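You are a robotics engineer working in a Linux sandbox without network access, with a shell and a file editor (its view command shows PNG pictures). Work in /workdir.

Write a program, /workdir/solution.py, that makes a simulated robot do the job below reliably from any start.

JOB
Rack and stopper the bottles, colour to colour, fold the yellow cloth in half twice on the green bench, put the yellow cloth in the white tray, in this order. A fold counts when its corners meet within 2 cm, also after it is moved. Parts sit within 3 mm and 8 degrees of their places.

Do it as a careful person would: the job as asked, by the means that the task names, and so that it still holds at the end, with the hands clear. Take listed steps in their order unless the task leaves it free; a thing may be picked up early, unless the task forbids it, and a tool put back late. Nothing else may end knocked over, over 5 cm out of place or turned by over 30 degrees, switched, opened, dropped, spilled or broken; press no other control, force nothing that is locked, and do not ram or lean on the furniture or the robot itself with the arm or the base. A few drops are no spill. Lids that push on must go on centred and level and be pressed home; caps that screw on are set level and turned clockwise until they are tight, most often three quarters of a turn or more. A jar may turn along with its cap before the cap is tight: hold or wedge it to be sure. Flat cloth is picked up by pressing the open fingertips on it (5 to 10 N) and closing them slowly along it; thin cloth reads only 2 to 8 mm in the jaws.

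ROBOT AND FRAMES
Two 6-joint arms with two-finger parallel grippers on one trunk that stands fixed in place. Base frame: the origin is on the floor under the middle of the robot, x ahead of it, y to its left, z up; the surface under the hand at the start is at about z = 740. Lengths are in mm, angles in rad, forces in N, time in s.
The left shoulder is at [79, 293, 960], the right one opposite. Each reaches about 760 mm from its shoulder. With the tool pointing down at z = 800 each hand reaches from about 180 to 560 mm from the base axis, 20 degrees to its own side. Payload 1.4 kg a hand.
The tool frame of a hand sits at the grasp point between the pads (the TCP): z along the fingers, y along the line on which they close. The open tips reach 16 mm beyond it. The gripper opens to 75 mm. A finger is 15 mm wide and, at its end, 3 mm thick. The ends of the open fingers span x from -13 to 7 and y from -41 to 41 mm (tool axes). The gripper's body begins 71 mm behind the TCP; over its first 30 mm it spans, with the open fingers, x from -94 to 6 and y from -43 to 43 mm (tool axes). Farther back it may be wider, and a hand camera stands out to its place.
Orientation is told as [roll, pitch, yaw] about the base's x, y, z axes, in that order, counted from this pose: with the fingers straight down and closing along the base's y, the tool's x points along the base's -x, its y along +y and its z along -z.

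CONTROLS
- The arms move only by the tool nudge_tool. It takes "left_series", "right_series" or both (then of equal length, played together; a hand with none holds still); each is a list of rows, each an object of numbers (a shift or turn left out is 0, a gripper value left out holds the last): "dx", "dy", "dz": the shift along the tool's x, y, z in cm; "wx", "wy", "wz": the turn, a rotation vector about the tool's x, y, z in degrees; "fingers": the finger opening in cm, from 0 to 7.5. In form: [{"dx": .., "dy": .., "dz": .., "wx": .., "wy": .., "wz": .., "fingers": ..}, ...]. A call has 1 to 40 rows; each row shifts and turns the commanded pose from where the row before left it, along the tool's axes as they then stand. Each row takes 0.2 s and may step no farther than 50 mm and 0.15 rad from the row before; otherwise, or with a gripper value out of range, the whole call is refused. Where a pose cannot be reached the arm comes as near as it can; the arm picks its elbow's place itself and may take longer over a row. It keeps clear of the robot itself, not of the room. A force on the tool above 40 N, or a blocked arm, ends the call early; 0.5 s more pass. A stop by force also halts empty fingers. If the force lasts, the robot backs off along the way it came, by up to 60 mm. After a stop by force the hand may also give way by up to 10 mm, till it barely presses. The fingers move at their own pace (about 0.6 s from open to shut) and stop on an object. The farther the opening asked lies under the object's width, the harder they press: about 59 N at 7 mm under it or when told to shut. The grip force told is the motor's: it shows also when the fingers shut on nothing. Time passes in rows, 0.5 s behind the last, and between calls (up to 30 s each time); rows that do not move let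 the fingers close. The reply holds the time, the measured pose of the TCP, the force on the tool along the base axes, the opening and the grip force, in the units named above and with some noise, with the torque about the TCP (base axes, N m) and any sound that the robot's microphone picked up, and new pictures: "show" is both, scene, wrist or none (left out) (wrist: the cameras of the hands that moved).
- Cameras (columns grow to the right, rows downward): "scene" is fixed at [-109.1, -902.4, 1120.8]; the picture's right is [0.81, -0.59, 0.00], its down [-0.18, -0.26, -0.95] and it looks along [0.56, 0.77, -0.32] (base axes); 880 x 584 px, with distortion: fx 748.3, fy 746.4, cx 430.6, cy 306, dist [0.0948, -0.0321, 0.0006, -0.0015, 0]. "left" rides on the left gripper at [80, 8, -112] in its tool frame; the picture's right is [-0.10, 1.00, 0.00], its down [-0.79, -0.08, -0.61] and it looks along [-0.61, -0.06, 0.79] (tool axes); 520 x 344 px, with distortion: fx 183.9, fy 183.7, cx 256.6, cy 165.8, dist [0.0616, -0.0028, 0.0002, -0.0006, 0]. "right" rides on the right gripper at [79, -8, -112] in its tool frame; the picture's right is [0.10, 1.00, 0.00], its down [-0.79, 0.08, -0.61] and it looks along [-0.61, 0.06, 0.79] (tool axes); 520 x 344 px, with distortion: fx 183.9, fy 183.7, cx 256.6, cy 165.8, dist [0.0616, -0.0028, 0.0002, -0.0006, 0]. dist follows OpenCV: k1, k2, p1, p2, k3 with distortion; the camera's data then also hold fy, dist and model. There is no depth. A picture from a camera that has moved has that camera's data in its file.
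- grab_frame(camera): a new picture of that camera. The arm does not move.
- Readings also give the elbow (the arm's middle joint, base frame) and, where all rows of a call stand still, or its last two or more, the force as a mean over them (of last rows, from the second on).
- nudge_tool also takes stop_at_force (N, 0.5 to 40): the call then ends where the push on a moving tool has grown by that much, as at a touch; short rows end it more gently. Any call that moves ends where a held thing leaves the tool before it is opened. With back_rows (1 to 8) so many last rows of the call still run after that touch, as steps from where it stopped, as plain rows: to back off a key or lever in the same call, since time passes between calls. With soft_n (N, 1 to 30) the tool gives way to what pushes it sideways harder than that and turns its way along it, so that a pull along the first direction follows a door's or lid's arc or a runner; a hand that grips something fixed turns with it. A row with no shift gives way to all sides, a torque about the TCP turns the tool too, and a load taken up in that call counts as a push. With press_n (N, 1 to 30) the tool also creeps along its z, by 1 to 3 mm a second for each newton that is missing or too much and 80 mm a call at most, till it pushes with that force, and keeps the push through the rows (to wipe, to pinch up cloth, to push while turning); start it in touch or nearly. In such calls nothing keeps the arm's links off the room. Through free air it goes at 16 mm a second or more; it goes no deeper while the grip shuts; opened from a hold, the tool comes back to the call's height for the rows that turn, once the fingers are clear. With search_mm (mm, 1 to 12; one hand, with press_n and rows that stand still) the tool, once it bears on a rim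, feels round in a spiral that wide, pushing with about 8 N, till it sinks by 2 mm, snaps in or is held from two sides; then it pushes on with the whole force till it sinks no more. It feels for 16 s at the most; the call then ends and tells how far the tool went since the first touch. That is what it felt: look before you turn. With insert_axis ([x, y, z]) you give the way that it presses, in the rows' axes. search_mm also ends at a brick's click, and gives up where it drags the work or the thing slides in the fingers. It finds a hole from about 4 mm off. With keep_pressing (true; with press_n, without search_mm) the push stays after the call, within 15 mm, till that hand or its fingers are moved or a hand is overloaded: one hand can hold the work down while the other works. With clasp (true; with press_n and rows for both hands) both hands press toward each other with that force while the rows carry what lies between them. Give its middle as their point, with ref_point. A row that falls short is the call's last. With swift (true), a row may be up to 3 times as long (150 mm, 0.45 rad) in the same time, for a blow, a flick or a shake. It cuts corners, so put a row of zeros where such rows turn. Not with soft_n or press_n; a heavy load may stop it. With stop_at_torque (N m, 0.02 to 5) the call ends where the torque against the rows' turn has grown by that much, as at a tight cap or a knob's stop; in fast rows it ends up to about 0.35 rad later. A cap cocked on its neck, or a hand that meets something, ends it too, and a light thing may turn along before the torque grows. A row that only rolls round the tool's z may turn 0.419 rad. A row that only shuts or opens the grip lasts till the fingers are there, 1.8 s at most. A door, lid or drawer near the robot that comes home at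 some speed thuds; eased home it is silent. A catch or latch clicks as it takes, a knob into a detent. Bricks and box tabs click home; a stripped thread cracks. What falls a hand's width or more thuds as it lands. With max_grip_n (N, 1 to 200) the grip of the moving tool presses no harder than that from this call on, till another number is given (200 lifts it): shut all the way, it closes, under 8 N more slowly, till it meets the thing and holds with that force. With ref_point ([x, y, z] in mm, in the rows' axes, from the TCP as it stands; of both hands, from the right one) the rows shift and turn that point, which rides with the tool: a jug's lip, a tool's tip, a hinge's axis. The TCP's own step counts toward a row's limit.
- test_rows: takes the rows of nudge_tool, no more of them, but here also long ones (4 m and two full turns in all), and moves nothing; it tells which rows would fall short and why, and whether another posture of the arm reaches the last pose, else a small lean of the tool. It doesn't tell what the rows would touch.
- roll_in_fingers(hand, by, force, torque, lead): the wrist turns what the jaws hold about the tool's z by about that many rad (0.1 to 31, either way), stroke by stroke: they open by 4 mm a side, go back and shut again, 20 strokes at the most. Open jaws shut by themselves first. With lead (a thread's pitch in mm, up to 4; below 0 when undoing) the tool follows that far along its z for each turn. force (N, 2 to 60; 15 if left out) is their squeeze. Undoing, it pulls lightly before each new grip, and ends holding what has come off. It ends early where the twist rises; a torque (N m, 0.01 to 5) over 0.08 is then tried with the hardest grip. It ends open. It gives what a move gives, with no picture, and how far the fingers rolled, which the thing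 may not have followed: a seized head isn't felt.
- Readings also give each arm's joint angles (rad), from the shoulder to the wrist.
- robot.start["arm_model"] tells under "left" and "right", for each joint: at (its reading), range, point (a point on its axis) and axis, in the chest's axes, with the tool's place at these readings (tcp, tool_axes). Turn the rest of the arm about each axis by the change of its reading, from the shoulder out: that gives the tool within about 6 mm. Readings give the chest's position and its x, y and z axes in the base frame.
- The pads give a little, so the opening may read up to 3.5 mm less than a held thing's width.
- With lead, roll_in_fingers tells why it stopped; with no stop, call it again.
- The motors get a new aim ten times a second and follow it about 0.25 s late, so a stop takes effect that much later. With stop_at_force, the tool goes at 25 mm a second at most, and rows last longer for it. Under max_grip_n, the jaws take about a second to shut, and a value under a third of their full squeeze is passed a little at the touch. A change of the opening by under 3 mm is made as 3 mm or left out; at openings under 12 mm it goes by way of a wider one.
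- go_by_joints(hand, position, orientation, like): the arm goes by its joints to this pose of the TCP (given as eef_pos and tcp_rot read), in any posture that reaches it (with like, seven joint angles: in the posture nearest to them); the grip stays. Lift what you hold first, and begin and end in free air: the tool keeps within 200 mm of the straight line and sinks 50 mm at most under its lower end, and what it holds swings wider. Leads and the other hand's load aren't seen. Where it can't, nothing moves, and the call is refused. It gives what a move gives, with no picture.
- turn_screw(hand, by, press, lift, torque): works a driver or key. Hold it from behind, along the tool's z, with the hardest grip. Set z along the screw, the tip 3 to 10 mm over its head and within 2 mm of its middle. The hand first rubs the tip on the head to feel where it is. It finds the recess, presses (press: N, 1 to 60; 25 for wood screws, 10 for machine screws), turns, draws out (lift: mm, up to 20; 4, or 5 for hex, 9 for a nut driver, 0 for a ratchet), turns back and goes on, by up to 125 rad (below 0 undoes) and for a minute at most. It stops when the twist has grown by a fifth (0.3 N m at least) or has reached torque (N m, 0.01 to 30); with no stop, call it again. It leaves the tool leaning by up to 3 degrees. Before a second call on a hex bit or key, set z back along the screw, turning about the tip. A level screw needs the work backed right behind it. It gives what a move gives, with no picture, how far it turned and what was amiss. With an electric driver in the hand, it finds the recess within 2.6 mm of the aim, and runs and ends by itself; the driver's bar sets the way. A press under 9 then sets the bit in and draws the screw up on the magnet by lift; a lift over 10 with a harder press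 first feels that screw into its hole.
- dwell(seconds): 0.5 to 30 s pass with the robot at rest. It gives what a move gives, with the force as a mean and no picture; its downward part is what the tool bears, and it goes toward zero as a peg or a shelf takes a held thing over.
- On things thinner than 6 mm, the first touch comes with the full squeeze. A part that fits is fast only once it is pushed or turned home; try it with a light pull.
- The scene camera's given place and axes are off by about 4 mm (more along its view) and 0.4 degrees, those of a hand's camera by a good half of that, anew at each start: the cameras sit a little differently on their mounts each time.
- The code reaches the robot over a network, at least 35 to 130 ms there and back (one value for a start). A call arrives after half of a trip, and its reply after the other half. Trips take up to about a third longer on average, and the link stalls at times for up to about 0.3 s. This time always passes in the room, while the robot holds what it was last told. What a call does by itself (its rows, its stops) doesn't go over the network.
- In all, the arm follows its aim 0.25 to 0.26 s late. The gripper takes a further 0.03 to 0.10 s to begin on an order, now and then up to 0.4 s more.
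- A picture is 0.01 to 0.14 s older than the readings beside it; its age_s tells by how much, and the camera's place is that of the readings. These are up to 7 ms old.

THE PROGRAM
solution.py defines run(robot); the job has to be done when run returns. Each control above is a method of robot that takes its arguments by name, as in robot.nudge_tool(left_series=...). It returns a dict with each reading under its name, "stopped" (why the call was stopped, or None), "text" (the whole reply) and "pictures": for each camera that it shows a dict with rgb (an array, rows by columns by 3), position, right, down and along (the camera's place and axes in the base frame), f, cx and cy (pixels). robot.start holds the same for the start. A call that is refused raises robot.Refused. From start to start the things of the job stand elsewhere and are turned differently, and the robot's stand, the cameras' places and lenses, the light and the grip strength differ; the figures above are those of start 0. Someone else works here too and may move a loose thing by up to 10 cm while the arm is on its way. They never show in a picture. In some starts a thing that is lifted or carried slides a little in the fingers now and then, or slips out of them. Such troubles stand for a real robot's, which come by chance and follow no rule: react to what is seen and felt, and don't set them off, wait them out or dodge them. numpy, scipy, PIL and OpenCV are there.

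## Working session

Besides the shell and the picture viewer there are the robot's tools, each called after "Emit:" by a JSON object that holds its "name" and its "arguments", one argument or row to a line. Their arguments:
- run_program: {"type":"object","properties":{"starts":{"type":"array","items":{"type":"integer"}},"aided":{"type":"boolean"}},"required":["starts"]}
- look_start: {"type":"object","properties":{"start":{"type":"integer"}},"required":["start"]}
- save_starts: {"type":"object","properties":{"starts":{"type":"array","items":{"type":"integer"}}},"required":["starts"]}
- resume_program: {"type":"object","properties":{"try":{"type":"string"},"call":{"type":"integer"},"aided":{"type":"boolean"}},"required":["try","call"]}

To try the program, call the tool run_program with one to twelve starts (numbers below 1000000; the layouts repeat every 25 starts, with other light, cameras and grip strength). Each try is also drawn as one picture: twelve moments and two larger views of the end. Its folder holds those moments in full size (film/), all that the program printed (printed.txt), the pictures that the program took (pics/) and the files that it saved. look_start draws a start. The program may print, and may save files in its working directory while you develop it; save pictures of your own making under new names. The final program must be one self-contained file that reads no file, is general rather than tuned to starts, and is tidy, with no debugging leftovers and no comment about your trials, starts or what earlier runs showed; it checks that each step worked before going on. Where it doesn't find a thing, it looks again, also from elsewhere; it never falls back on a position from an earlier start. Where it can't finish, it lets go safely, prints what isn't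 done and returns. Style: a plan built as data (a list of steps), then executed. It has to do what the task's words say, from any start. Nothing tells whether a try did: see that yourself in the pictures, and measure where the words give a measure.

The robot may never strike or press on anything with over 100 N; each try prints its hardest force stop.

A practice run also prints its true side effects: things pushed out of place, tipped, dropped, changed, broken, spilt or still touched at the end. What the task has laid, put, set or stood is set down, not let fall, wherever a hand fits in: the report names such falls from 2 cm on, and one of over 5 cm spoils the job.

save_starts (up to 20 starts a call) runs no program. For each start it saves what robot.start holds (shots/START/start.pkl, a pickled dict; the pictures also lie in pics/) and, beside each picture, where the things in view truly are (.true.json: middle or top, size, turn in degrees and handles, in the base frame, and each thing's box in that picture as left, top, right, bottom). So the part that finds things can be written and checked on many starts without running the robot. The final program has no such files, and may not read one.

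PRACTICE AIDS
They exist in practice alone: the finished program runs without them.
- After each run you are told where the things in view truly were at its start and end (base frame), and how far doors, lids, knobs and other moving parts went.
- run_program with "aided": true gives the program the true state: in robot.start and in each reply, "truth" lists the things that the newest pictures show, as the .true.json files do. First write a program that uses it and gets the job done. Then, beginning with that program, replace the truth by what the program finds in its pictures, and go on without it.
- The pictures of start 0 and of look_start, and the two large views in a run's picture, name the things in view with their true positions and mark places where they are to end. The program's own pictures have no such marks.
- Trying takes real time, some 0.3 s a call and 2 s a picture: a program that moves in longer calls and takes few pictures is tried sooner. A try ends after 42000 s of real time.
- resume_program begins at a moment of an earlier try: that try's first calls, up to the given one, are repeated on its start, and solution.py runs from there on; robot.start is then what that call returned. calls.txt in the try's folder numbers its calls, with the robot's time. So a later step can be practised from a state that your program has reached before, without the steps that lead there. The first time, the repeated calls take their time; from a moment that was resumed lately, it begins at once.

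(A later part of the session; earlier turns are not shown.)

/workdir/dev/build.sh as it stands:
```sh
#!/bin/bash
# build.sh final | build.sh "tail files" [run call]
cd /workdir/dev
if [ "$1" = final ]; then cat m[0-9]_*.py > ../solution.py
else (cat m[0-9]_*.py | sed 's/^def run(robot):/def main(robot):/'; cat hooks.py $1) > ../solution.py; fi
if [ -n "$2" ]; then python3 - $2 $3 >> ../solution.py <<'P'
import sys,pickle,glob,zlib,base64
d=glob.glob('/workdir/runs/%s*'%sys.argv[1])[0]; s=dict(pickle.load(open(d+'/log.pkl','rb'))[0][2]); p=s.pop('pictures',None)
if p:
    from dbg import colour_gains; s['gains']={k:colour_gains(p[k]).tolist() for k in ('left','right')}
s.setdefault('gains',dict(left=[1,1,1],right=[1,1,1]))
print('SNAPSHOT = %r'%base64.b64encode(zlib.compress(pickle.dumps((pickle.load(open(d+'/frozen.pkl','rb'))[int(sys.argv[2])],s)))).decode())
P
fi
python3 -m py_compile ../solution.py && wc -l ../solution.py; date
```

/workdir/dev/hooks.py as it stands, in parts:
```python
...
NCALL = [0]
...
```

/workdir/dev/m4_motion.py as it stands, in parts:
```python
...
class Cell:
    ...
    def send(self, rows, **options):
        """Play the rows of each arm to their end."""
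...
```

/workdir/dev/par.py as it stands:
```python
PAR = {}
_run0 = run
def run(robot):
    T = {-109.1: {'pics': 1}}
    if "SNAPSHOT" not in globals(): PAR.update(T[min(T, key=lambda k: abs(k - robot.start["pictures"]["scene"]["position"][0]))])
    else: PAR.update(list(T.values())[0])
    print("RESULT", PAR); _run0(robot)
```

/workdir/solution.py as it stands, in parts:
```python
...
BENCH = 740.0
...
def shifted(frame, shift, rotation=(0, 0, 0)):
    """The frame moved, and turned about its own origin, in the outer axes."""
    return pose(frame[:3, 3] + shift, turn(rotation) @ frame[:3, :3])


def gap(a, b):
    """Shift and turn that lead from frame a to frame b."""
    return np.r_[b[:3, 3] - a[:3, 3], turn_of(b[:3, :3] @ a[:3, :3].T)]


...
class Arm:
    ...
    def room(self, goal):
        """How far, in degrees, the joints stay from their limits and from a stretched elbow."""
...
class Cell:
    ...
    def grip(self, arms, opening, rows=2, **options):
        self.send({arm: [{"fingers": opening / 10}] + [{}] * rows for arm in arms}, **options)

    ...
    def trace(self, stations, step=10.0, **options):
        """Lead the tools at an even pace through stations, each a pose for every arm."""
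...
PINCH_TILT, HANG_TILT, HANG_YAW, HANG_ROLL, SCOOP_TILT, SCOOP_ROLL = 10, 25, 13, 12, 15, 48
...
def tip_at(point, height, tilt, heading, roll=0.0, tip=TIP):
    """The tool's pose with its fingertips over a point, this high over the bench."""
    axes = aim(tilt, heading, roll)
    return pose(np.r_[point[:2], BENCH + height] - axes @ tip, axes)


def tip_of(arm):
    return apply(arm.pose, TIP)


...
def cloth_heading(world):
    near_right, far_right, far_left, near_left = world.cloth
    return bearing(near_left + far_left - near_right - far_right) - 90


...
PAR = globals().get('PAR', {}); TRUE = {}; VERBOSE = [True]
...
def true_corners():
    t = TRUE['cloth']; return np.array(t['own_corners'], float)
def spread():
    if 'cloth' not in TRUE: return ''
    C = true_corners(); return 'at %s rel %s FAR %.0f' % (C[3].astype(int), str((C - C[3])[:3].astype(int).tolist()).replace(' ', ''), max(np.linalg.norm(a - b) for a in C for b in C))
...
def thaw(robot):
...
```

View /workdir/pics/a.png

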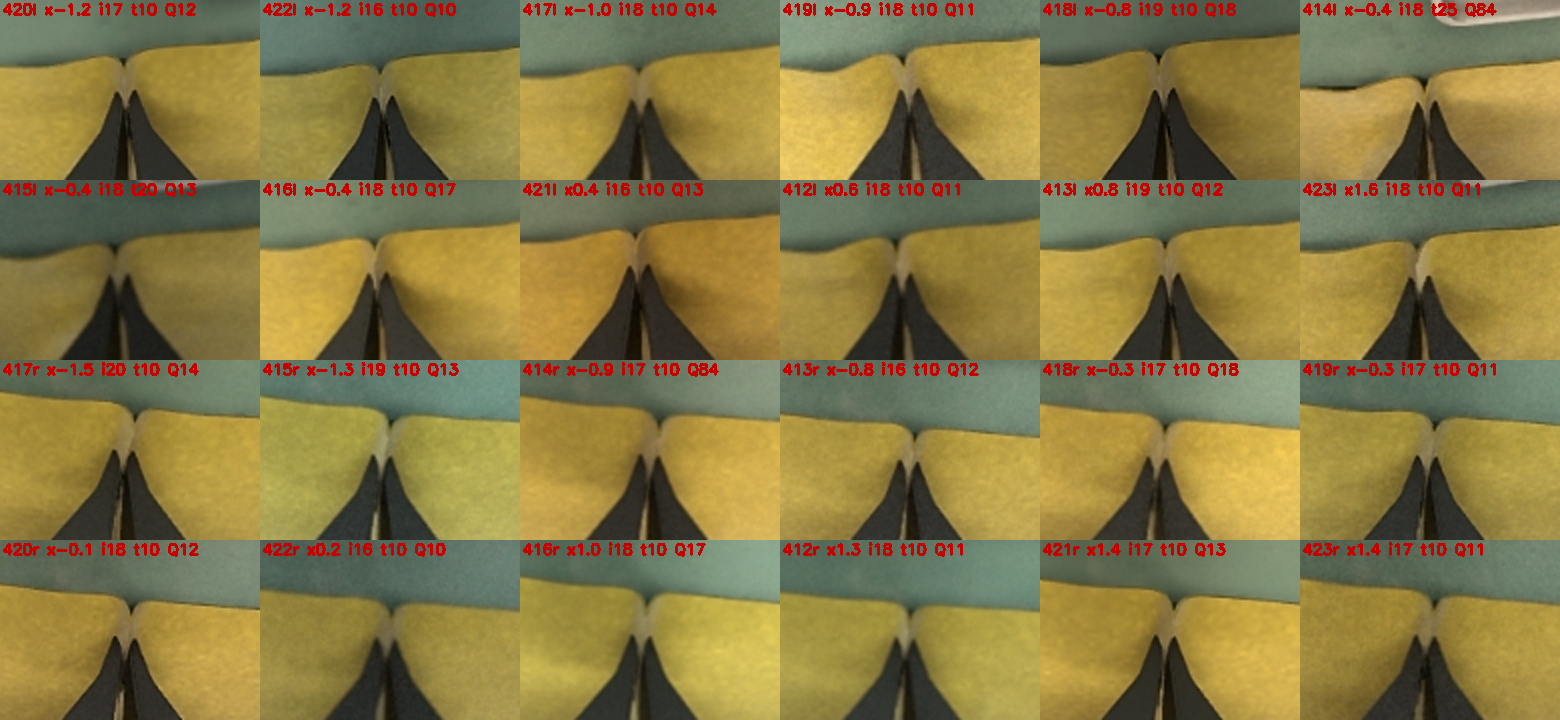

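```bash
cd /workdir/runs; grep -v "^   seen" 145_start414/printed.txt | awk '/fold_across/{f=1} f' | cut -c1-200 | head -60; ls 145_start414/pics | tail -32 | tr '\n' ' '; ls 145_start414/film
```

```text
#61 112s move<fold_across:1762<attempt:1906 L[228.  480.  940.6] t10 w74.6 F[-1. -4. -2.] 
#62 114s move_both<press_on:1674<press_on:2091 R[ 385.7 -157.9  885.5] t10 w53.8 F[-6. -3. -1.] 
#63 115s look_both<press_on:1675<press_on:2091 R[ 386.1 -157.7  885.9] t10 w53.8 F[-3. -1. -0.] 
#64 116s move_both<press_on:1674<press_on:2091 R[ 386.1 -160.8  824.8] t10 w53.8 F[-3. -0.  2.] 
#65 117s look_both<press_on:1675<press_on:2091 R[ 386.  -160.9  824.9] t10 w53.8 F[-0.  1.  2.] 
#66 118s move_both<press_on:1674<press_on:2091 R[ 387.7 -159.9  786.3] t10 w53.8 F[-0.  0.  1.] 
#67 119s look_both<press_on:1675<press_on:2091 R[ 387.7 -160.   786.3] t10 w53.8 F[-0.  1.  1.] 
#68 121s move_both<press_on:1679<press_on:2091 R[ 386.7 -160.5  766.4] t10 w53.8 F[-2. -0.  3.] 
#69 122s move_both<press_on:1680<press_on:2091 R[ 385.8 -159.2  760.1] t10 w53.8 F[-3. -2.  5.] 
   CLOTH [[420, -327, 741], [424, -330, 744], [428, 9, 742], [424, 10, 741]] 
#70 124s push<press_on:1681<press_on:2091 R[ 385.3 -159.6  759.9] t10 w53.8 F[-2. -2.  8.] 
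   CLOTH [[420, -327, 741], [424, -330, 744], [428, 9, 742], [424, 9, 741]] 
#71 124s look_both<press_on:1684<press_on:2091 R[ 385.6 -159.5  759.4] t10 w53.8 F[-2. -2.  9.] 
#72 126s push<press_on:1689<press_on:2091 R[ 385.7 -160.4  760. ] t10 w53.8 F[-0. -1.  9.] 
RESULT inset [[37.0, -167.0], [41.0, -170.0], [45.0, 169.0], [41.0, 169.0]]
#73 128s grip<raise_ridge:1772<raise_ridge:2067 R[ 385.5 -159.8  760. ] t9 w21.8 F[-1.  0.  9.] 
   CLOTH [[426, -308, 741], [431, -310, 744], [434, -9, 742], [430, -9, 741]] 
#74 130s push<raise_ridge:1773<raise_ridge:2067 R[ 386.3 -159.9  760.1] t9 w21.8 F[-4. -2.  4.] 
   CLOTH [[427, -308, 741], [431, -310, 744], [434, -9, 742], [430, -8, 741]] 
RESULT stage 21.8 [0.6 0.6 0.1] [[7, 19], [7, 20], [6, -18], [6, -17]]
#75 136s grip<shut_on_cloth:1701<shut_on_cloth:2073 R[ 386.2 -158.7  760.2] t9 w4.0 F[-1. -0.  4.] 
   CLOTH [[428, -305, 741], [433, -306, 744], [434, -11, 742], [431, -10, 741]] 
RESULT shut [4.0]
#76 137s push<lay_across:1784<fold_across:1766 R[ 386.4 -158.2  760.4] t10 w4.0 F[-0. -1.  3.] 
#77 145s trace<lay_across:1797<fold_across:1766 R[381.5  -6.8 942.2] t27 w3.6 F[2. 3. 1.] 
   CLOTH [[464, -59, 801], [463, -68, 803], [461, -35, 798], [435, -6, 773]] 
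#78 154s trace<lay_across:1797<fold_across:1766 R[ 387.5 -303.   771.5] t33 w3.6 F[-2.  2.  1.] 
   CLOTH [[478, -177, 742], [481, -180, 741], [457, -160, 744], [406, -137, 742]] 
#79 155s trace<lay_across:1797<fold_across:1766 R[ 387.1 -307.5  766. ] t34 w4.0 F[-3.  2.  2.] 
   CLOTH [[478, -177, 742], [481, -180, 741], [456, -163, 745], [407, -141, 744]] 
#80 156s grip<lay_across:1798<fold_across:1766 R[ 387.  -307.7  766.1] t34 w23.8 F[-3.  2.  0.] 
   CLOTH [[478, -177, 742], [481, -180, 741], [459, -163, 744], [406, -142, 743]] 
#81 159s move<rise:1111<lay_across:1801 R[ 386.9 -309.3  864.9] t34 w23.8 F[-1.  1. -1.] 
#82 160s move<rise:1111<find_cloth:1591 R[ 385.  -312.2  910.3] t34 w23.8 F[-0.  0. -2.] 
#83 162s move<find_cloth:1597<check_quartered:1644 R[ 330.6 -245.7  929.8] t21 w12.0 F[ 4.  0. -0.] 
#84 163s look_both<look:1079<find_cloth:1598 R[ 330.6 -245.6  929.8] t21 w12.0 F[ 2.  1. -0.] 
#85 165s move<find_cloth:1597<check_quartered:1644 R[ 289.  -213.3  932.7] t21 w12.0 F[ 0. -1. -0.] 
#86 166s look_both<look:1079<find_cloth:1598 R[ 288.9 -213.3  932.7] t21 w12.0 F[2. 0. 1.] 
#87 167s move<find_cloth:1597<check_quartered:1644 R[ 337.3 -229.2  929.4] t20 w12.0 F[-4. -1. -1.] 
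#88 168s look_both<look:1079<find_cloth:1598 R[ 337.4 -229.3  929.4] t20 w12.0 F[-2. -0. -0.] 
#89 170s move<find_cloth:1597<check_quartered:1644 R[ 265.3 -253.2  928.1] t20 w12.0 F[2. 1. 1.] 
#90 170s look_both<look:1079<find_cloth:1598 R[ 265.3 -253.2  928.1] t20 w12.0 F[2. 1. 0.] 
#91 172s move<find_cloth:1597<check_quartered:1644 R[ 364.6 -215.4  930. ] t20 w12.0 F[-4. -1. -3.] 
#92 173s look_both<look:1079<find_cloth:1598 R[ 364.7 -215.2  930. ] t20 w12.0 F[-3. -2. -2.] 
#93 174s move<find_cloth:1597<check_quartered:1644 R[ 348.1 -203.   930.1] t20 w12.0 F[5. 1. 1.] 
#94 175s look_both<look:1079<find_cloth:1598 R[ 347.9 -202.6  930. ] t20 w12.0 F[3. 0. 1.] 
#95 177s move<find_cloth:1597<check_quartered:1644 R[ 253.8 -231.7  930.5] t20 w12.0 F[ 0. -2. -1.] 
#96 178s look_both<look:1079<find_cloth:1598 R[ 253.8 -231.6  930.5] t20 w12.0 F[ 3. -0.  1.] 
#97 179s move<find_cloth:1597<check_quartered:1644 R[ 308.8 -266.5  928.1] t20 w12.0 F[-3.  0. -1.] 
#98 180s look_both<look:1079<find_cloth:1598 R[ 308.8 -266.8  928.1] t20 w12.0 F[-3.  0. -0.] 
RESULT quarter [0] -16.912724652409178 at [ 406 -142  743] rel [[72,-35,-1],[75,-38,-2],[53,-21,1]] FAR 84
===== put the cloth in the white tray
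#99 184s move<scoop:1812<lay_in_tray:1849 R[ 355.  -313.6  817.9] t50 w35.8 F[-1.  2.  3.] 
#100 186s move<scoop:1813<lay_in_tray:1849 R[ 347.7 -311.3  775.9] t50 w35.8 F[1. 1. 2.] 
#101 187s move<scoop:1814<lay_in_tray:1849 R[ 351.8 -312.4  766.7] t50 w35.8 F[-3.  2.  4.] 
#102 188s push<scoop:1815<lay_in_tray:1849 R[ 351.3 -313.8  766.2] t50 w35.6 F[-3.  1.  7.] 
#103 190s push<scoop:1817<lay_in_tray:1849 R[ 353.7 -314.3  767.4] t50 w35.8 F[-2.  2.  3.] 
#104 191s move<scoop:1818<lay_in_tray:1849 R[ 348.9 -311.9  773.2] t50 w35.8 F[ 2. -1. -4.] 
#105 194s move<scoop:1819<lay_in_tray:1849 R[ 357.5 -290.1  769. ] t50 w35.8 F[-0. -2.  0.] 
   CLOTH [[479, -176, 742], [481, -179, 741], [460, -163, 744], [405, -143, 743]] 
067_right.json 067_right.png 074_right.json 074_right.png 076_right.json 076_right.png 080_right.json 080_right.png 082_right.json 082_right.png 085_right.json 085_right.png 089_right.json 089_right.png 107_right.json 107_right.png 109_right.json 109_right.png 111_right.json 111_right.png 113_right.json 113_right.png 116_right.json 116_right.png 118_right.json 118_right.png 120_right.json 120_right.png 122_right.json 122_right.png 145_right.json 145_right.png 00_0s.png
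01_25s.png
02_40s.png
03_59s.png
04_75s.png
05_87s.png
06_104s.png
07_118s.png
08_145s.png
09_172s.png
10_194s.png
11_220s.png
```

```bash
cd /workdir/runs/145_start414; python3 - <<'P'
import cv2,numpy as np,glob
fs=sorted(glob.glob('pics/*_right.png'))
print(fs[-9:])
ims=[cv2.imread('pics/%s_right.png'%n) for n in ('107','109','113','116')]
f=[cv2.imread('film/%s'%n) for n in ('08_145s.png','09_172s.png')]
print(f[0].shape)
top=np.hstack([cv2.resize(i,(780,518)) for i in f])
bot=np.hstack([cv2.resize(i,(390,258)) for i in ims])
cv2.imwrite('/workdir/pics/b.png',np.vstack([top,bot]))
P
cd ..; for d in 145_*; do echo -n "${d: -3} "; grep -A1 "trace<lay_across" $d/printed.txt | head -2 | tr '\n' ' ' | sed 's/.*fold_across[^ ]* //' | cut -c1-170; echo; done
```

```text
['pics/107_right.png', 'pics/109_right.png', 'pics/111_right.png', 'pics/113_right.png', 'pics/116_right.png', 'pics/118_right.png', 'pics/120_right.png', 'pics/122_right.png', 'pics/145_right.png']
(400, 640, 3)
412 R[389.4  93.6 940.3] t27 w3.9 F[6. 6. 2.]     CLOTH [[481, 53, 802], [478, 47, 803], [490, 51, 819], [478, 54, 799]]  

413 R[383.8  93.4 938.1] t27 w4.0 F[3. 5. 0.]     CLOTH [[470, 42, 800], [472, 33, 804], [478, 46, 811], [467, 45, 797]]  

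414 R[381.5  -6.8 942.2] t27 w3.6 F[2. 3. 1.]     CLOTH [[464, -59, 801], [463, -68, 803], [461, -35, 798], [435, -6, 773]]  

415 R[384.8 -12.2 941.6] t27 w3.5 F[2. 3. 1.]     CLOTH [[466, -66, 802], [469, -77, 807], [469, -58, 806], [464, -61, 801]]  

416 R[388.9  93.1 939.7] t27 w3.4 F[3. 6. 1.]     CLOTH [[482, 56, 800], [478, 50, 800], [488, 56, 814], [476, 57, 796]]  

417 R[383.8  89.6 942.1] t27 w4.1 F[6. 9. 2.]     CLOTH [[468, 73, 787], [473, 65, 796], [484, 74, 802], [466, 76, 787]]  

418 R[383.   89.3 937. ] t27 w3.2 F[4. 5. 1.]     CLOTH [[468, 40, 800], [469, 30, 805], [472, 47, 804], [464, 44, 794]]  

419 R[384.3 195.9 940.8] t32 w4.0 F[-5. -9. -3.]     CLOTH [[474, 157, 801], [474, 149, 805], [480, 151, 820], [470, 159, 797]]  

420 R[385.8  89.1 941.6] t27 w3.9 F[3. 5. 1.]     CLOTH [[472, 41, 802], [473, 34, 805], [477, 46, 808], [469, 45, 799]]  

421 R[382.4  90.6 937.3] t27 w3.1 F[5. 6. 0.]     CLOTH [[464, 46, 793], [467, 37, 800], [478, 59, 804], [465, 51, 793]]  

422 R[387.   37.5 943.2] t27 w4.3 F[3. 4. 1.]     CLOTH [[472, -8, 801], [474, -15, 805], [477, -3, 809], [470, -5, 799]]  

423 R[383.1 141.1 934.3] t28 w4.4 F[4. 7. 2.]     CLOTH [[461, 92, 790], [460, 81, 793], [472, 97, 800], [462, 92, 792]]  
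```

View /workdir/pics/b.png

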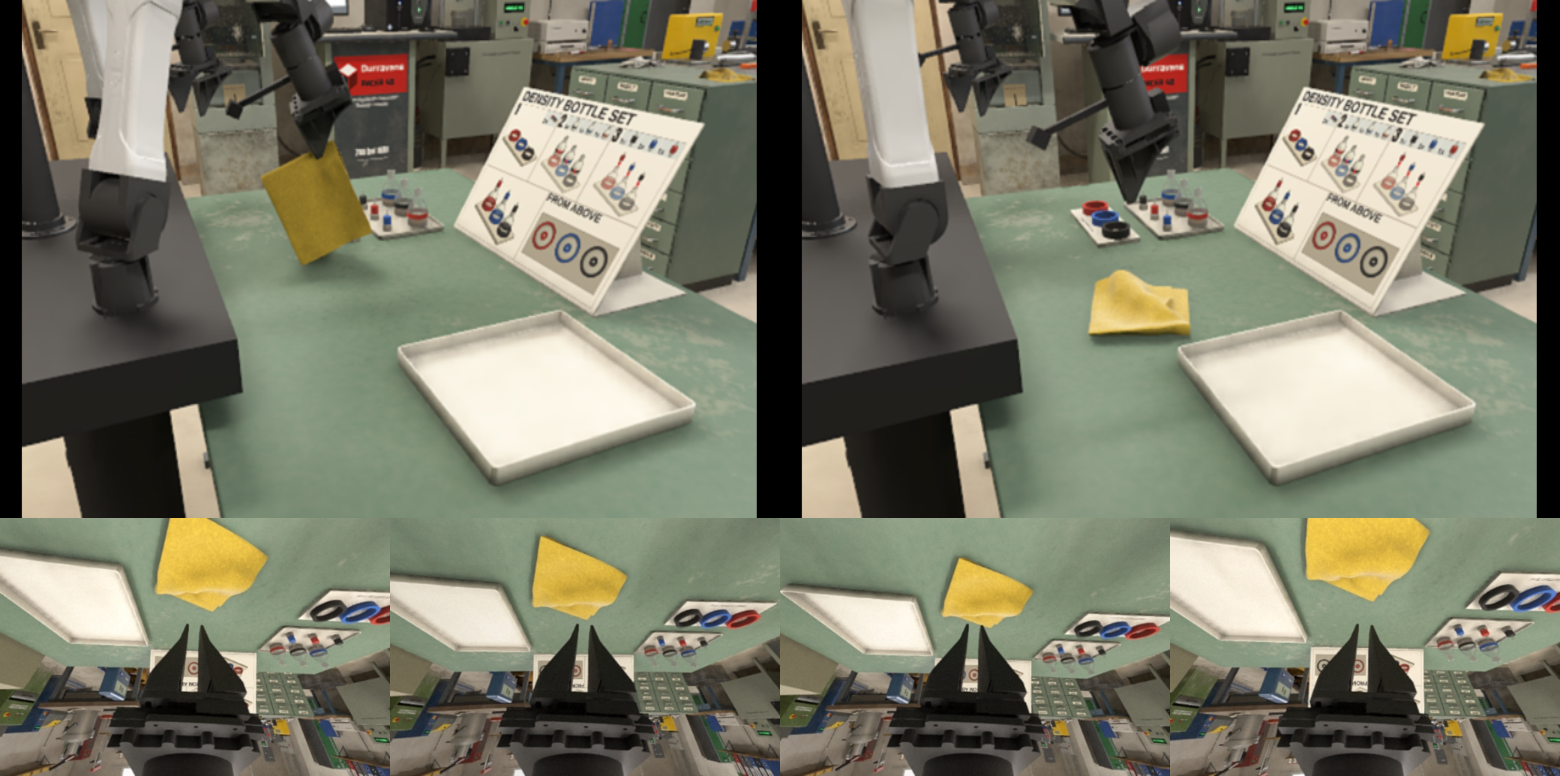

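```bash
cd /workdir/dev; cat h.sh; echo ---; cat l2.sh; echo ---; cat last.sh; echo ---; cat g13.py | head -40; echo ---; sed -n 120,175p hooks.py
```

```text
#!/bin/bash
# h.sh RUN_start CALL "dict args"
cd /workdir/dev; ./m.sh "${T:-g2.py}" "{0: dict($3)}" $1 $2 > /dev/null
---
#!/bin/bash
d=$(ls -d /workdir/runs/* | tail -1); grep "RESULT [Vps]\|Error\|Trouble\|TROUBLE" $d/printed.txt | cut -c8-150; python3 w.py $(basename $d) | tr -d "'"
---
#!/bin/bash
d=$(ls -d /workdir/runs/* | tail -1); basename $d; grep "RESULT [${1:-V}]\|Error\|Trouble\|TROUBLE" $d/printed.txt | cut -c8-${2:-150}
---
def main(robot):
    cell = thaw(robot); arm = cell.right; world = cell.world
    globals().update(PAR)
    _trace0 = cell.trace
    def trace(stations, step=10.0, **o):
        if len(stations) != 3: return _trace0(stations, step, **o)
        a = arm.pose; path = []
        for b in [s[arm] for s in stations][:2]:
            g = gap(a, b); n = int(np.linalg.norm(g[:3]) / 17) + 1; path += [shifted(a, g[:3] * k / n, g[3:] * k / n) for k in range(1, n + 1)]; a = b
        for g in path + [stations[2][arm]]:
            _trace0([{arm: g}], step); 
            if PAR.get('pics'): snap(cell, arm)
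            t = tip_of(arm); print('RESULT VAR', (t - [0, 0, BENCH]).round(), str((true_corners() - [t[0], t[1], BENCH]).round().astype(int).tolist()).replace(' ', ''))
    cell.trace = trace
    lay_across(cell, arm); print('RESULT VAR', PAR, spread())
---
_after('scoop', lambda c, *a: print('RESULT scoop', c.right.width, spread()))
_best0 = best_pose
def best_pose(views, thing, spot):
    F, s = _best0(views, thing, spot); t = TRUE.get(thing.name.replace(' bottle', ' density bottle'))
    print('RESULT hunt %s seed %s score %.2f tilt %.0f dir %.0f mid %s' % (thing.name, spot.round(), s, np.degrees(np.arccos(F[2, 2])), bearing(F[:3, 2]), apply(F, [0, 0, thing.SOLIDS[thing.kind][1][1] / 2]).round()), t and (t['centre'], t['tilt']))
    return F, s
_rest0 = resting_place
def resting_place(cell):
    T = _rest0(cell); F = T @ cell.left.load.frame
    print('RESULT rest slant %.0f lean %.0f dir %.0f at %s' % (slant_of(cell.left.load), np.degrees(np.arccos(F[2, 2])), bearing(F[:3, 2]), F[:3, 3].round())); return T
_after('check_fit', lambda c, n: c.world[n].seat and print('RESULT released', n, c.world[n].seen, c.world[n].foot - c.world[n].seat.foot, rel(c.left, c.world[n])))
_ridge0 = raise_ridge
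def raise_ridge(cell, arm):
    if 'cloth' in TRUE: TRUE['flat'] = true_corners(); print('RESULT inset', (TRUE['flat'][:, :2] - tip_of(arm)[:2]).round().tolist())
    z = tip_of(arm); _ridge0(cell, arm)
    if 'cloth' in TRUE: print('RESULT stage', arm.width, tip_of(arm) - z, (true_corners() - TRUE['flat'])[:, :2].round().astype(int).tolist())
_shut0 = shut_on_cloth
def shut_on_cloth(cell, arms):
    second = sys._getframe(1).f_code.co_name == 'lay_across' and 'cloth' in TRUE
    if second: t0 = TRUE.get('flat', true_corners())
    _shut0(cell, arms)
    if second: print('RESULT pinch 2 [[0]]', cell.right.width, 10, 'true', (true_corners() - t0)[:, :2].round().astype(int).tolist())
    else: print('RESULT shut', [a.width for a in arms])
_carry0 = carry_out
def carry_out(cell, step):
    print('=====', step.name); return _carry0(cell, step)
def go_on(cell, first, last=None):
    for step in PLAN[first:last]:
        if not carry_out(cell, step): print('FAILED'); return
def run(robot):
    LOG.append(('start', 0, robot.start))
    try: main(robot)
    except Exception: traceback.print_exc(file=sys.stdout)
    finally:
        pickle.dump(LOG, open('log.pkl', 'wb')); pickle.dump(FROZEN, open('frozen.pkl', 'wb')); print('real time %.0f' % (time.time() - T0))
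        print('\n' * 3000)
```

```bash
cd /workdir/dev; cat m.sh; cat > g20.py <<'P'
def main(robot):
    cell = thaw(robot); arm = cell.right; world = cell.world; heading = cloth_heading(world); point = tip_of(arm)[:2]
    def hanging(left, height, yaw=-HANG_YAW, tilt=HANG_TILT):
        poses = [tip_at(point + [0, left], height, tilt, yaw, roll) for roll in range(HANG_ROLL, 45, 3)]
        return next((goal for goal in poses if arm.room(goal) > 15), poses[-1])
    def say():
        t = tip_of(arm); print('RESULT VAR', (t - [*point, BENCH]).round(), str((true_corners() - [t[0], t[1], BENCH]).round().astype(int).tolist()).replace(' ', ''))
    v = PAR.get('v', 0)
    lift = [tip_at(point, 30, PINCH_TILT, heading), tip_at(point + [0, 20], 120, HANG_TILT, heading, 10), hanging(70, 198), hanging(160, 198), hanging(155, 188)]
    if v == 1: lift[1:3] = [tip_at(point, 120, HANG_TILT, heading, 10), hanging(0, 205, heading)]
    if PAR.get('steps'):
        a = arm.pose
        for b in lift:
            g = gap(a, b); n = int(np.linalg.norm(g[:3]) / 30) + 1
            for k in range(1, n + 1): cell.trace([{arm: shifted(a, g[:3] * k / n, g[3:] * k / n)}], step=9); say()
            a = b
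    else:
        cell.trace([{arm: s} for s in lift], step=9); say()
    lay = [hanging(70, 160), hanging(-45, 118, HANG_YAW), tip_at(point - [0, 140], 12, PINCH_TILT, 4, 32)]
    cell.trace([{arm: s} for s in lay], step=9); cell.grip([arm], 24); print('RESULT VAR', PAR, spread())
P
T=g20.py ./h.sh 145_start414 76 "v=0"; tail -c 200 ../solution.py | head -c 50; echo; sed -n 74,78p ../runs/145_start414/calls.txt
```

```text
#!/bin/bash
# m.sh "tails" "{start: dict(...), ...}"  : per-start parameters (dev only), keyed by the scene camera's place
cd /workdir/dev; python3 - "$2" > par.py <<'P'
import sys,pickle
d=eval(sys.argv[1]); T={round(float(pickle.load(open('/workdir/shots/%d/start.pkl'%n,'rb'))['pictures']['scene']['position'][0]),1):v for n,v in d.items()}
print('PAR = {}\n_run0 = run\ndef run(robot):\n    T = %r\n    if "SNAPSHOT" not in globals(): PAR.update(T[min(T, key=lambda k: abs(k - robot.start["pictures"]["scene"]["position"][0]))])\n    else: PAR.update(list(T.values())[0])\n    print("RESULT", PAR); _run0(robot)'%T)
P
./build.sh "par.py $1" $3 $4
hLw77bXb77pmbxcq8Uo4aVzBrC4Ao+AXNNlBooNYb5A39h7eeD
74 129.7 s nudge_tool
75 135.9 s nudge_tool
76 137.0 s nudge_tool
77 145.1 s nudge_tool
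78 153.8 s nudge_tool
```

Emit:
{"name": "resume_program", "arguments": {
  "try": "145_start414",
  "call": 76,
  "aided": true
}}

```text
start 414: the program ran to its end; ended at 156 s after 4 calls; force stops 0; side effects: bottle cloth is still touched; picture: runs/146_start414/film.png
truly, at the start (base frame, mm): bottle rack middle [440.0, 160.0, 753.0], turned -90.0 degrees; red density bottle middle [626.0, 81.0, 783.0], turned -91.0 degrees; red stopper middle [557.0, 154.0, 765.0], turned -91.0 degrees; blue density bottle middle [627.0, 225.0, 783.0], turned -91.0 degrees; blue stopper middle [556.0, 82.0, 765.0], turned -91.0 degrees; black density bottle middle [627.0, 153.0, 783.0], turned -91.0 degrees; black stopper middle [557.0, 226.0, 765.0], turned -91.0 degrees; yellow cloth middle [514.0, -160.0, 741.0], its own corners [[367.0, -326.0, 741.0], [664.0, -329.0, 742.0], [662.0, 10.0, 741.0], [364.0, 6.0, 746.0]], 100% lying open; green bench top [520.0, -160.0, 740.0], turned -90.0 degrees; cloth tray top [510.0, -490.0, 744.0], turned -90.0 degrees
truly, at the end (base frame, mm): bottle rack middle [440.0, 160.0, 753.0], turned -90.0 degrees; red density bottle middle [626.0, 81.0, 783.0], turned -91.0 degrees; red stopper middle [557.0, 154.0, 765.0], turned -91.0 degrees; blue density bottle middle [627.0, 225.0, 783.0], turned -91.0 degrees; blue stopper middle [556.0, 82.0, 765.0], turned -91.0 degrees; black density bottle middle [627.0, 153.0, 783.0], turned -91.0 degrees; black stopper middle [557.0, 226.0, 765.0], turned -91.0 degrees; yellow cloth middle [373.0, -219.0, 748.0], its own corners [[470.0, -173.0, 741.0], [375.0, -251.0, 741.0], [459.0, -160.0, 743.0], [407.0, -140.0, 741.0]], 26% lying open; green bench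 top [520.0, -160.0, 740.0], turned -90.0 degrees; cloth tray top [510.0, -490.0, 744.0], turned -90.0 degrees; white tray middle [510.0, -490.0, 752.0], turned -90.0 degrees; density bottle leaflet middle [796.0, -161.0, 873.0], turned -89.0 degrees
```

```bash
cd /workdir/dev; ./last.sh
```

```text
146_start414
VAR [  2. 154. 187.] [[80,-55,61],[77,-64,63],[76,-31,58],[52,0,33]]
VAR {'v': 0} at [ 407 -140  741] rel [[63,-33,0],[-32,-111,0],[52,-20,2]] FAR 124
```

```bash
cd /workdir/dev; sed -i 's/step=9); say()\n            a = b/X/' g20.py; python3 - <<'P'
s=open('/workdir/dev/g20.py').read()
s=s.replace("step=9); say()\n            a = b","step=9); say(); cell.send({arm: [{}]}, show='both'); [cv2.imwrite('s%03d_%s.png' % (NCALL[0], c), np.asarray(p['rgb'])[..., ::-1]) for c, p in cell.reply['pictures'].items()]\n            a = b")
open('/workdir/dev/g20.py','w').write(s)
P
T=g20.py ./h.sh 145_start414 76 "v=0,steps=1"
```

```text
(no output)
```

Emit:
{"name": "resume_program", "arguments": {
  "try": "145_start414",
  "call": 76,
  "aided": true
}}

```text
start 414: the program ran to its end; ended at 176 s after 31 calls; force stops 0; side effects: bottle cloth is still touched; picture: runs/147_start414/film.png
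truly, at the start (base frame, mm): bottle rack middle [440.0, 160.0, 753.0], turned -90.0 degrees; red density bottle middle [626.0, 81.0, 783.0], turned -91.0 degrees; red stopper middle [557.0, 154.0, 765.0], turned -91.0 degrees; blue density bottle middle [627.0, 225.0, 783.0], turned -91.0 degrees; blue stopper middle [556.0, 82.0, 765.0], turned -91.0 degrees; black density bottle middle [627.0, 153.0, 783.0], turned -91.0 degrees; black stopper middle [557.0, 226.0, 765.0], turned -91.0 degrees; yellow cloth middle [514.0, -160.0, 741.0], its own corners [[367.0, -326.0, 741.0], [664.0, -329.0, 742.0], [662.0, 10.0, 741.0], [364.0, 6.0, 746.0]], 100% lying open; green bench top [520.0, -160.0, 740.0], turned -90.0 degrees; cloth tray top [510.0, -490.0, 744.0], turned -90.0 degrees
truly, at the end (base frame, mm): bottle rack middle [440.0, 160.0, 753.0], turned -90.0 degrees; red density bottle middle [626.0, 81.0, 783.0], turned -91.0 degrees; red stopper middle [557.0, 154.0, 765.0], turned -91.0 degrees; blue density bottle middle [627.0, 225.0, 783.0], turned -91.0 degrees; blue stopper middle [556.0, 82.0, 765.0], turned -91.0 degrees; black density bottle middle [627.0, 153.0, 783.0], turned -91.0 degrees; black stopper middle [557.0, 226.0, 765.0], turned -91.0 degrees; yellow cloth middle [378.0, -219.0, 746.0], its own corners [[478.0, -178.0, 742.0], [480.0, -182.0, 741.0], [462.0, -155.0, 742.0], [418.0, -138.0, 741.0]], 27% lying open; green bench top [520.0, -160.0, 740.0], turned -90.0 degrees; cloth tray top [510.0, -490.0, 744.0], turned -90.0 degrees; white tray middle [510.0, -490.0, 752.0], turned -90.0 degrees; density bottle leaflet middle [796.0, -161.0, 873.0], turned -89.0 degrees
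```

```bash
cd /workdir/dev; ./last.sh; cd $(ls -d /workdir/runs/* | tail -1); python3 - <<'P'
import cv2,numpy as np,glob
S=sorted(glob.glob('s*_scene.png')); R=sorted(glob.glob('s*_right.png')); print(len(S),len(R))
k=list(range(0,12,1))[:len(S)]
top=[cv2.resize(cv2.imread(S[i])[170:400,270:500],(260,260)) for i in k]; bot=[cv2.resize(cv2.imread(R[i])[0:230,100:420],(260,187)) for i in k]
cv2.imwrite('/workdir/pics/b.png',np.vstack([np.hstack(top[:6]),np.hstack(bot[:6]),np.hstack(top[6:12]),np.hstack(bot[6:12])]))
P
```

```text
147_start414
VAR [ 1. -1. 28.] [[45,-143,1],[50,-143,4],[51,147,3],[47,147,1]]
VAR [ 1.  6. 52.] [[55,-130,1],[60,-131,4],[53,137,3],[49,137,1]]
VAR [ 1. 11. 75.] [[63,-112,1],[68,-113,4],[61,121,3],[57,121,1]]
VAR [-1. 15. 97.] [[75,-89,1],[79,-90,3],[77,94,3],[73,94,1]]
VAR [  0.  20. 122.] [[87,-55,3],[90,-59,6],[90,57,8],[85,53,1]]
VAR [ -1.  32. 139.] [[90,-39,15],[92,-47,18],[94,36,18],[77,16,1]]
VAR [ -1.  43. 158.] [[90,-36,34],[90,-45,36],[82,-5,28],[55,-6,9]]
VAR [ -0.  58. 180.] [[84,-48,55],[84,-57,57],[80,-15,50],[49,-1,28]]
VAR [ -0.  70. 196.] [[82,-51,71],[81,-61,73],[76,-28,68],[54,3,44]]
VAR [  0.  93. 197.] [[84,-51,72],[83,-61,74],[77,-29,69],[54,1,44]]
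VAR [ -0. 115. 198.] [[83,-53,73],[82,-62,75],[78,-29,70],[55,1,46]]
VAR [ -1. 139. 199.] [[84,-50,73],[84,-60,76],[81,-25,70],[54,4,46]]
VAR [  0. 159. 198.] [[84,-52,73],[83,-61,75],[79,-27,70],[55,2,46]]
VAR [  1. 154. 187.] [[79,-56,62],[76,-65,64],[73,-32,59],[51,-1,34]]
VAR {'v': 0, 'steps': 1} at [ 418 -138  741] rel [[60,-40,1],[62,-44,0],[44,-17,1]] FAR 76
14 14
```

View /workdir/pics/b.png

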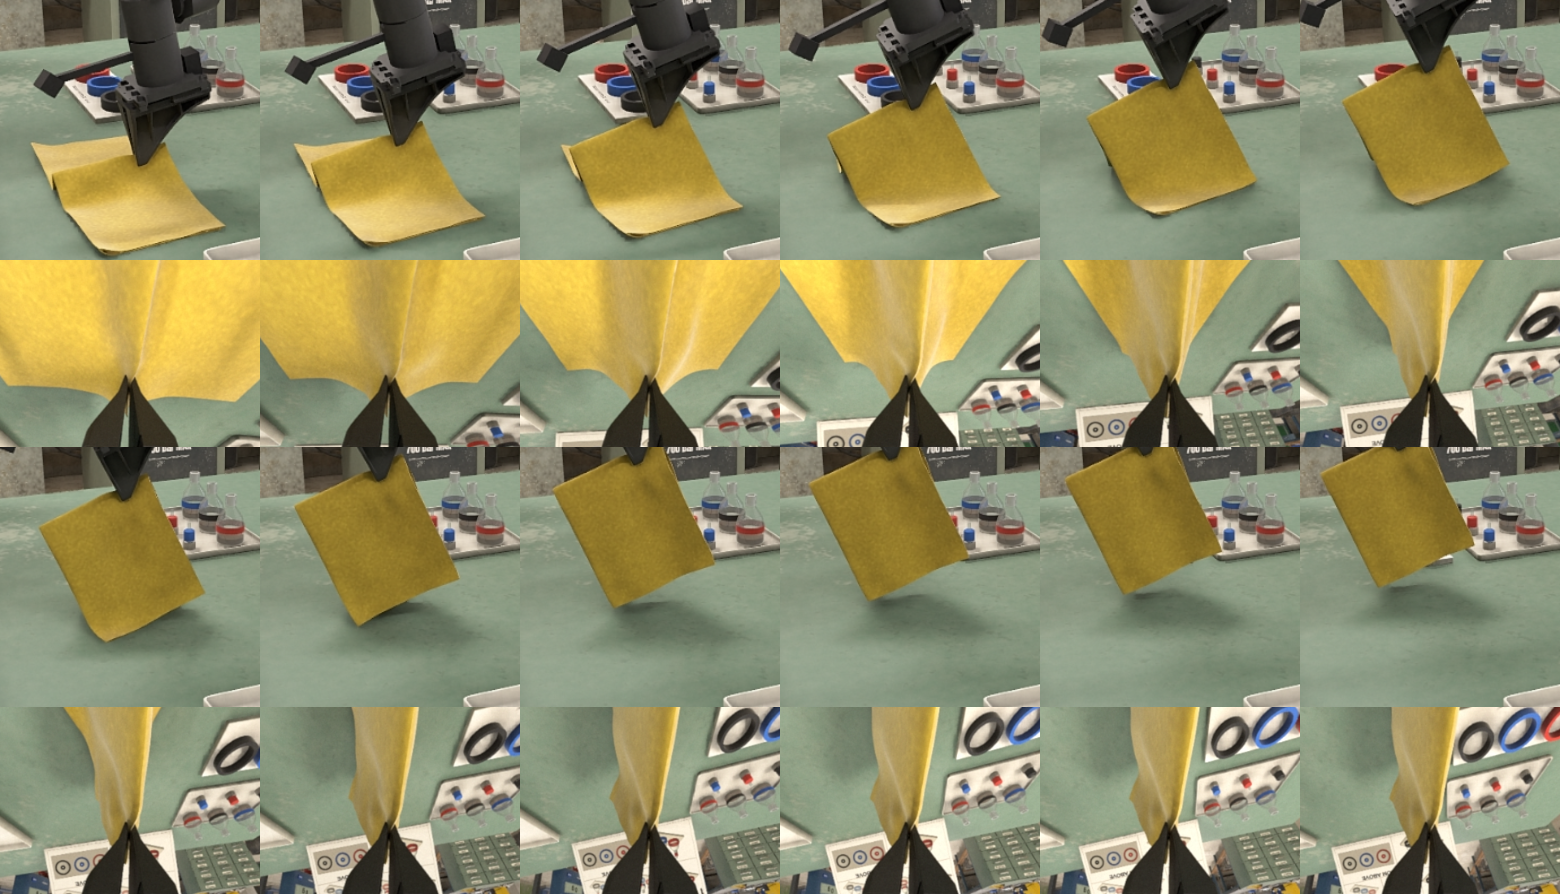

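```bash
cd /workdir/dev; cat > g20.py <<'P'
def main(robot):
    cell = thaw(robot); arm = cell.right; world = cell.world; heading = cloth_heading(world); point = tip_of(arm)[:2]
    def hanging(left, height, yaw=-HANG_YAW, tilt=HANG_TILT, ahead=0, least=HANG_ROLL):
        poses = [tip_at(point + [ahead, left], height, tilt, yaw, roll) for roll in range(least, 45, 3)]
        k = next((k for k, goal in enumerate(poses) if arm.room(goal) > 15), -1); ROLLS.append(least + 3 * k); return poses[k]
    def say():
        t = tip_of(arm); print('RESULT VAR', (t - [*point, BENCH]).round(), str((true_corners() - [t[0], t[1], BENCH]).round().astype(int).tolist()).replace(' ', ''))
    ROLLS = []
    lift = [tip_at(point, 30, PINCH_TILT, heading)] + [hanging(*a) for a in PAR['l']] + [hanging(160, 198), hanging(155, 188)]
    cell.trace([{arm: s} for s in lift], step=9); say()
    lay = [hanging(70, 160), hanging(-45, 118, HANG_YAW), tip_at(point - [0, 140], 12, PINCH_TILT, 4, 32)]
    cell.trace([{arm: s} for s in lay], step=9); cell.grip([arm], 24); print('RESULT VAR', PAR, ROLLS, spread())
P
T=g20.py ./h.sh 145_start414 76 "l=[(0,120,0,25,0,0),(0,205,0,25,0,0)]"
```

```text
(no output)
```

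Emit:
{"name": "resume_program", "arguments": {
  "try": "145_start414",
  "call": 76,
  "aided": true
}}

```text
start 414: the program ran to its end; ended at 158 s after 5 calls; force stops 0; side effects: bottle cloth is still touched; picture: runs/148_start414/film.png
truly, at the start (base frame, mm): bottle rack middle [440.0, 160.0, 753.0], turned -90.0 degrees; red density bottle middle [626.0, 81.0, 783.0], turned -91.0 degrees; red stopper middle [557.0, 154.0, 765.0], turned -91.0 degrees; blue density bottle middle [627.0, 225.0, 783.0], turned -91.0 degrees; blue stopper middle [556.0, 82.0, 765.0], turned -91.0 degrees; black density bottle middle [627.0, 153.0, 783.0], turned -91.0 degrees; black stopper middle [557.0, 226.0, 765.0], turned -91.0 degrees; yellow cloth middle [514.0, -160.0, 741.0], its own corners [[367.0, -326.0, 741.0], [664.0, -329.0, 742.0], [662.0, 10.0, 741.0], [364.0, 6.0, 746.0]], 100% lying open; green bench top [520.0, -160.0, 740.0], turned -90.0 degrees; cloth tray top [510.0, -490.0, 744.0], turned -90.0 degrees
truly, at the end (base frame, mm): bottle rack middle [440.0, 160.0, 753.0], turned -90.0 degrees; red density bottle middle [626.0, 81.0, 783.0], turned -91.0 degrees; red stopper middle [557.0, 154.0, 765.0], turned -91.0 degrees; blue density bottle middle [627.0, 225.0, 783.0], turned -91.0 degrees; blue stopper middle [556.0, 82.0, 765.0], turned -91.0 degrees; black density bottle middle [627.0, 153.0, 783.0], turned -91.0 degrees; black stopper middle [557.0, 226.0, 765.0], turned -91.0 degrees; yellow cloth middle [374.0, -219.0, 747.0], its own corners [[471.0, -172.0, 741.0], [369.0, -250.0, 741.0], [460.0, -155.0, 741.0], [413.0, -137.0, 741.0]], 26% lying open; green bench top [520.0, -160.0, 740.0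], turned -90.0 degrees; cloth tray top [510.0, -490.0, 744.0], turned -90.0 degrees; white tray middle [510.0, -490.0, 752.0], turned -90.0 degrees; density bottle leaflet middle [796.0, -161.0, 873.0], turned -89.0 degrees
```

```bash
cd /workdir/dev; ./last.sh V 220;  T=g20.py ./h.sh 145_start414 76 "l=[(20,120,0,15,0,10),(70,198,-13,18)]"
```

```text
148_start414
VAR [  2. 155. 188.] [[81,-49,61],[79,-58,63],[78,-28,60],[52,4,35]]
VAR {'l': [(0, 120, 0, 25, 0, 0), (0, 205, 0, 25, 0, 0)]} [0, 0, 12, 12, 12, 12] at [ 413 -137  741] rel [[58,-35,0],[-44,-113,0],[47,-18,0]] FAR 132
```

Emit:
{"name": "resume_program", "arguments": {
  "try": "145_start414",
  "call": 76,
  "aided": true
}}

```text
start 414: the program ran to its end; ended at 156 s after 4 calls; force stops 0; side effects: bottle cloth is still touched; picture: runs/149_start414/film.png
truly, at the start (base frame, mm): bottle rack middle [440.0, 160.0, 753.0], turned -90.0 degrees; red density bottle middle [626.0, 81.0, 783.0], turned -91.0 degrees; red stopper middle [557.0, 154.0, 765.0], turned -91.0 degrees; blue density bottle middle [627.0, 225.0, 783.0], turned -91.0 degrees; blue stopper middle [556.0, 82.0, 765.0], turned -91.0 degrees; black density bottle middle [627.0, 153.0, 783.0], turned -91.0 degrees; black stopper middle [557.0, 226.0, 765.0], turned -91.0 degrees; yellow cloth middle [514.0, -160.0, 741.0], its own corners [[367.0, -326.0, 741.0], [664.0, -329.0, 742.0], [662.0, 10.0, 741.0], [364.0, 6.0, 746.0]], 100% lying open; green bench top [520.0, -160.0, 740.0], turned -90.0 degrees; cloth tray top [510.0, -490.0, 744.0], turned -90.0 degrees
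truly, at the end (base frame, mm): bottle rack middle [440.0, 160.0, 753.0], turned -90.0 degrees; red density bottle middle [626.0, 81.0, 783.0], turned -91.0 degrees; red stopper middle [557.0, 154.0, 765.0], turned -91.0 degrees; blue density bottle middle [627.0, 225.0, 783.0], turned -91.0 degrees; blue stopper middle [556.0, 82.0, 765.0], turned -91.0 degrees; black density bottle middle [627.0, 153.0, 783.0], turned -91.0 degrees; black stopper middle [557.0, 226.0, 765.0], turned -91.0 degrees; yellow cloth middle [372.0, -216.0, 747.0], its own corners [[469.0, -170.0, 741.0], [357.0, -237.0, 741.0], [463.0, -156.0, 742.0], [415.0, -136.0, 741.0]], 26% lying open; green bench top [520.0, -160.0, 740.0], turned -90.0 degrees; cloth tray top [510.0, -490.0, 744.0], turned -90.0 degrees; white tray middle [510.0, -490.0, 752.0], turned -90.0 degrees; density bottle leaflet middle [796.0, -161.0, 873.0], turned -89.0 degrees
```

```bash
cd /workdir/dev; ./last.sh V 220
```

```text
149_start414
VAR [  1. 155. 189.] [[81,-56,65],[78,-67,68],[75,-32,61],[52,-1,36]]
VAR {'l': [(20, 120, 0, 15, 0, 10), (70, 198, -13, 18)]} [10, 12, 12, 12, 12, 12] at [ 415 -136  741] rel [[54,-34,0],[-58,-101,0],[48,-20,1]] FAR 133
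```

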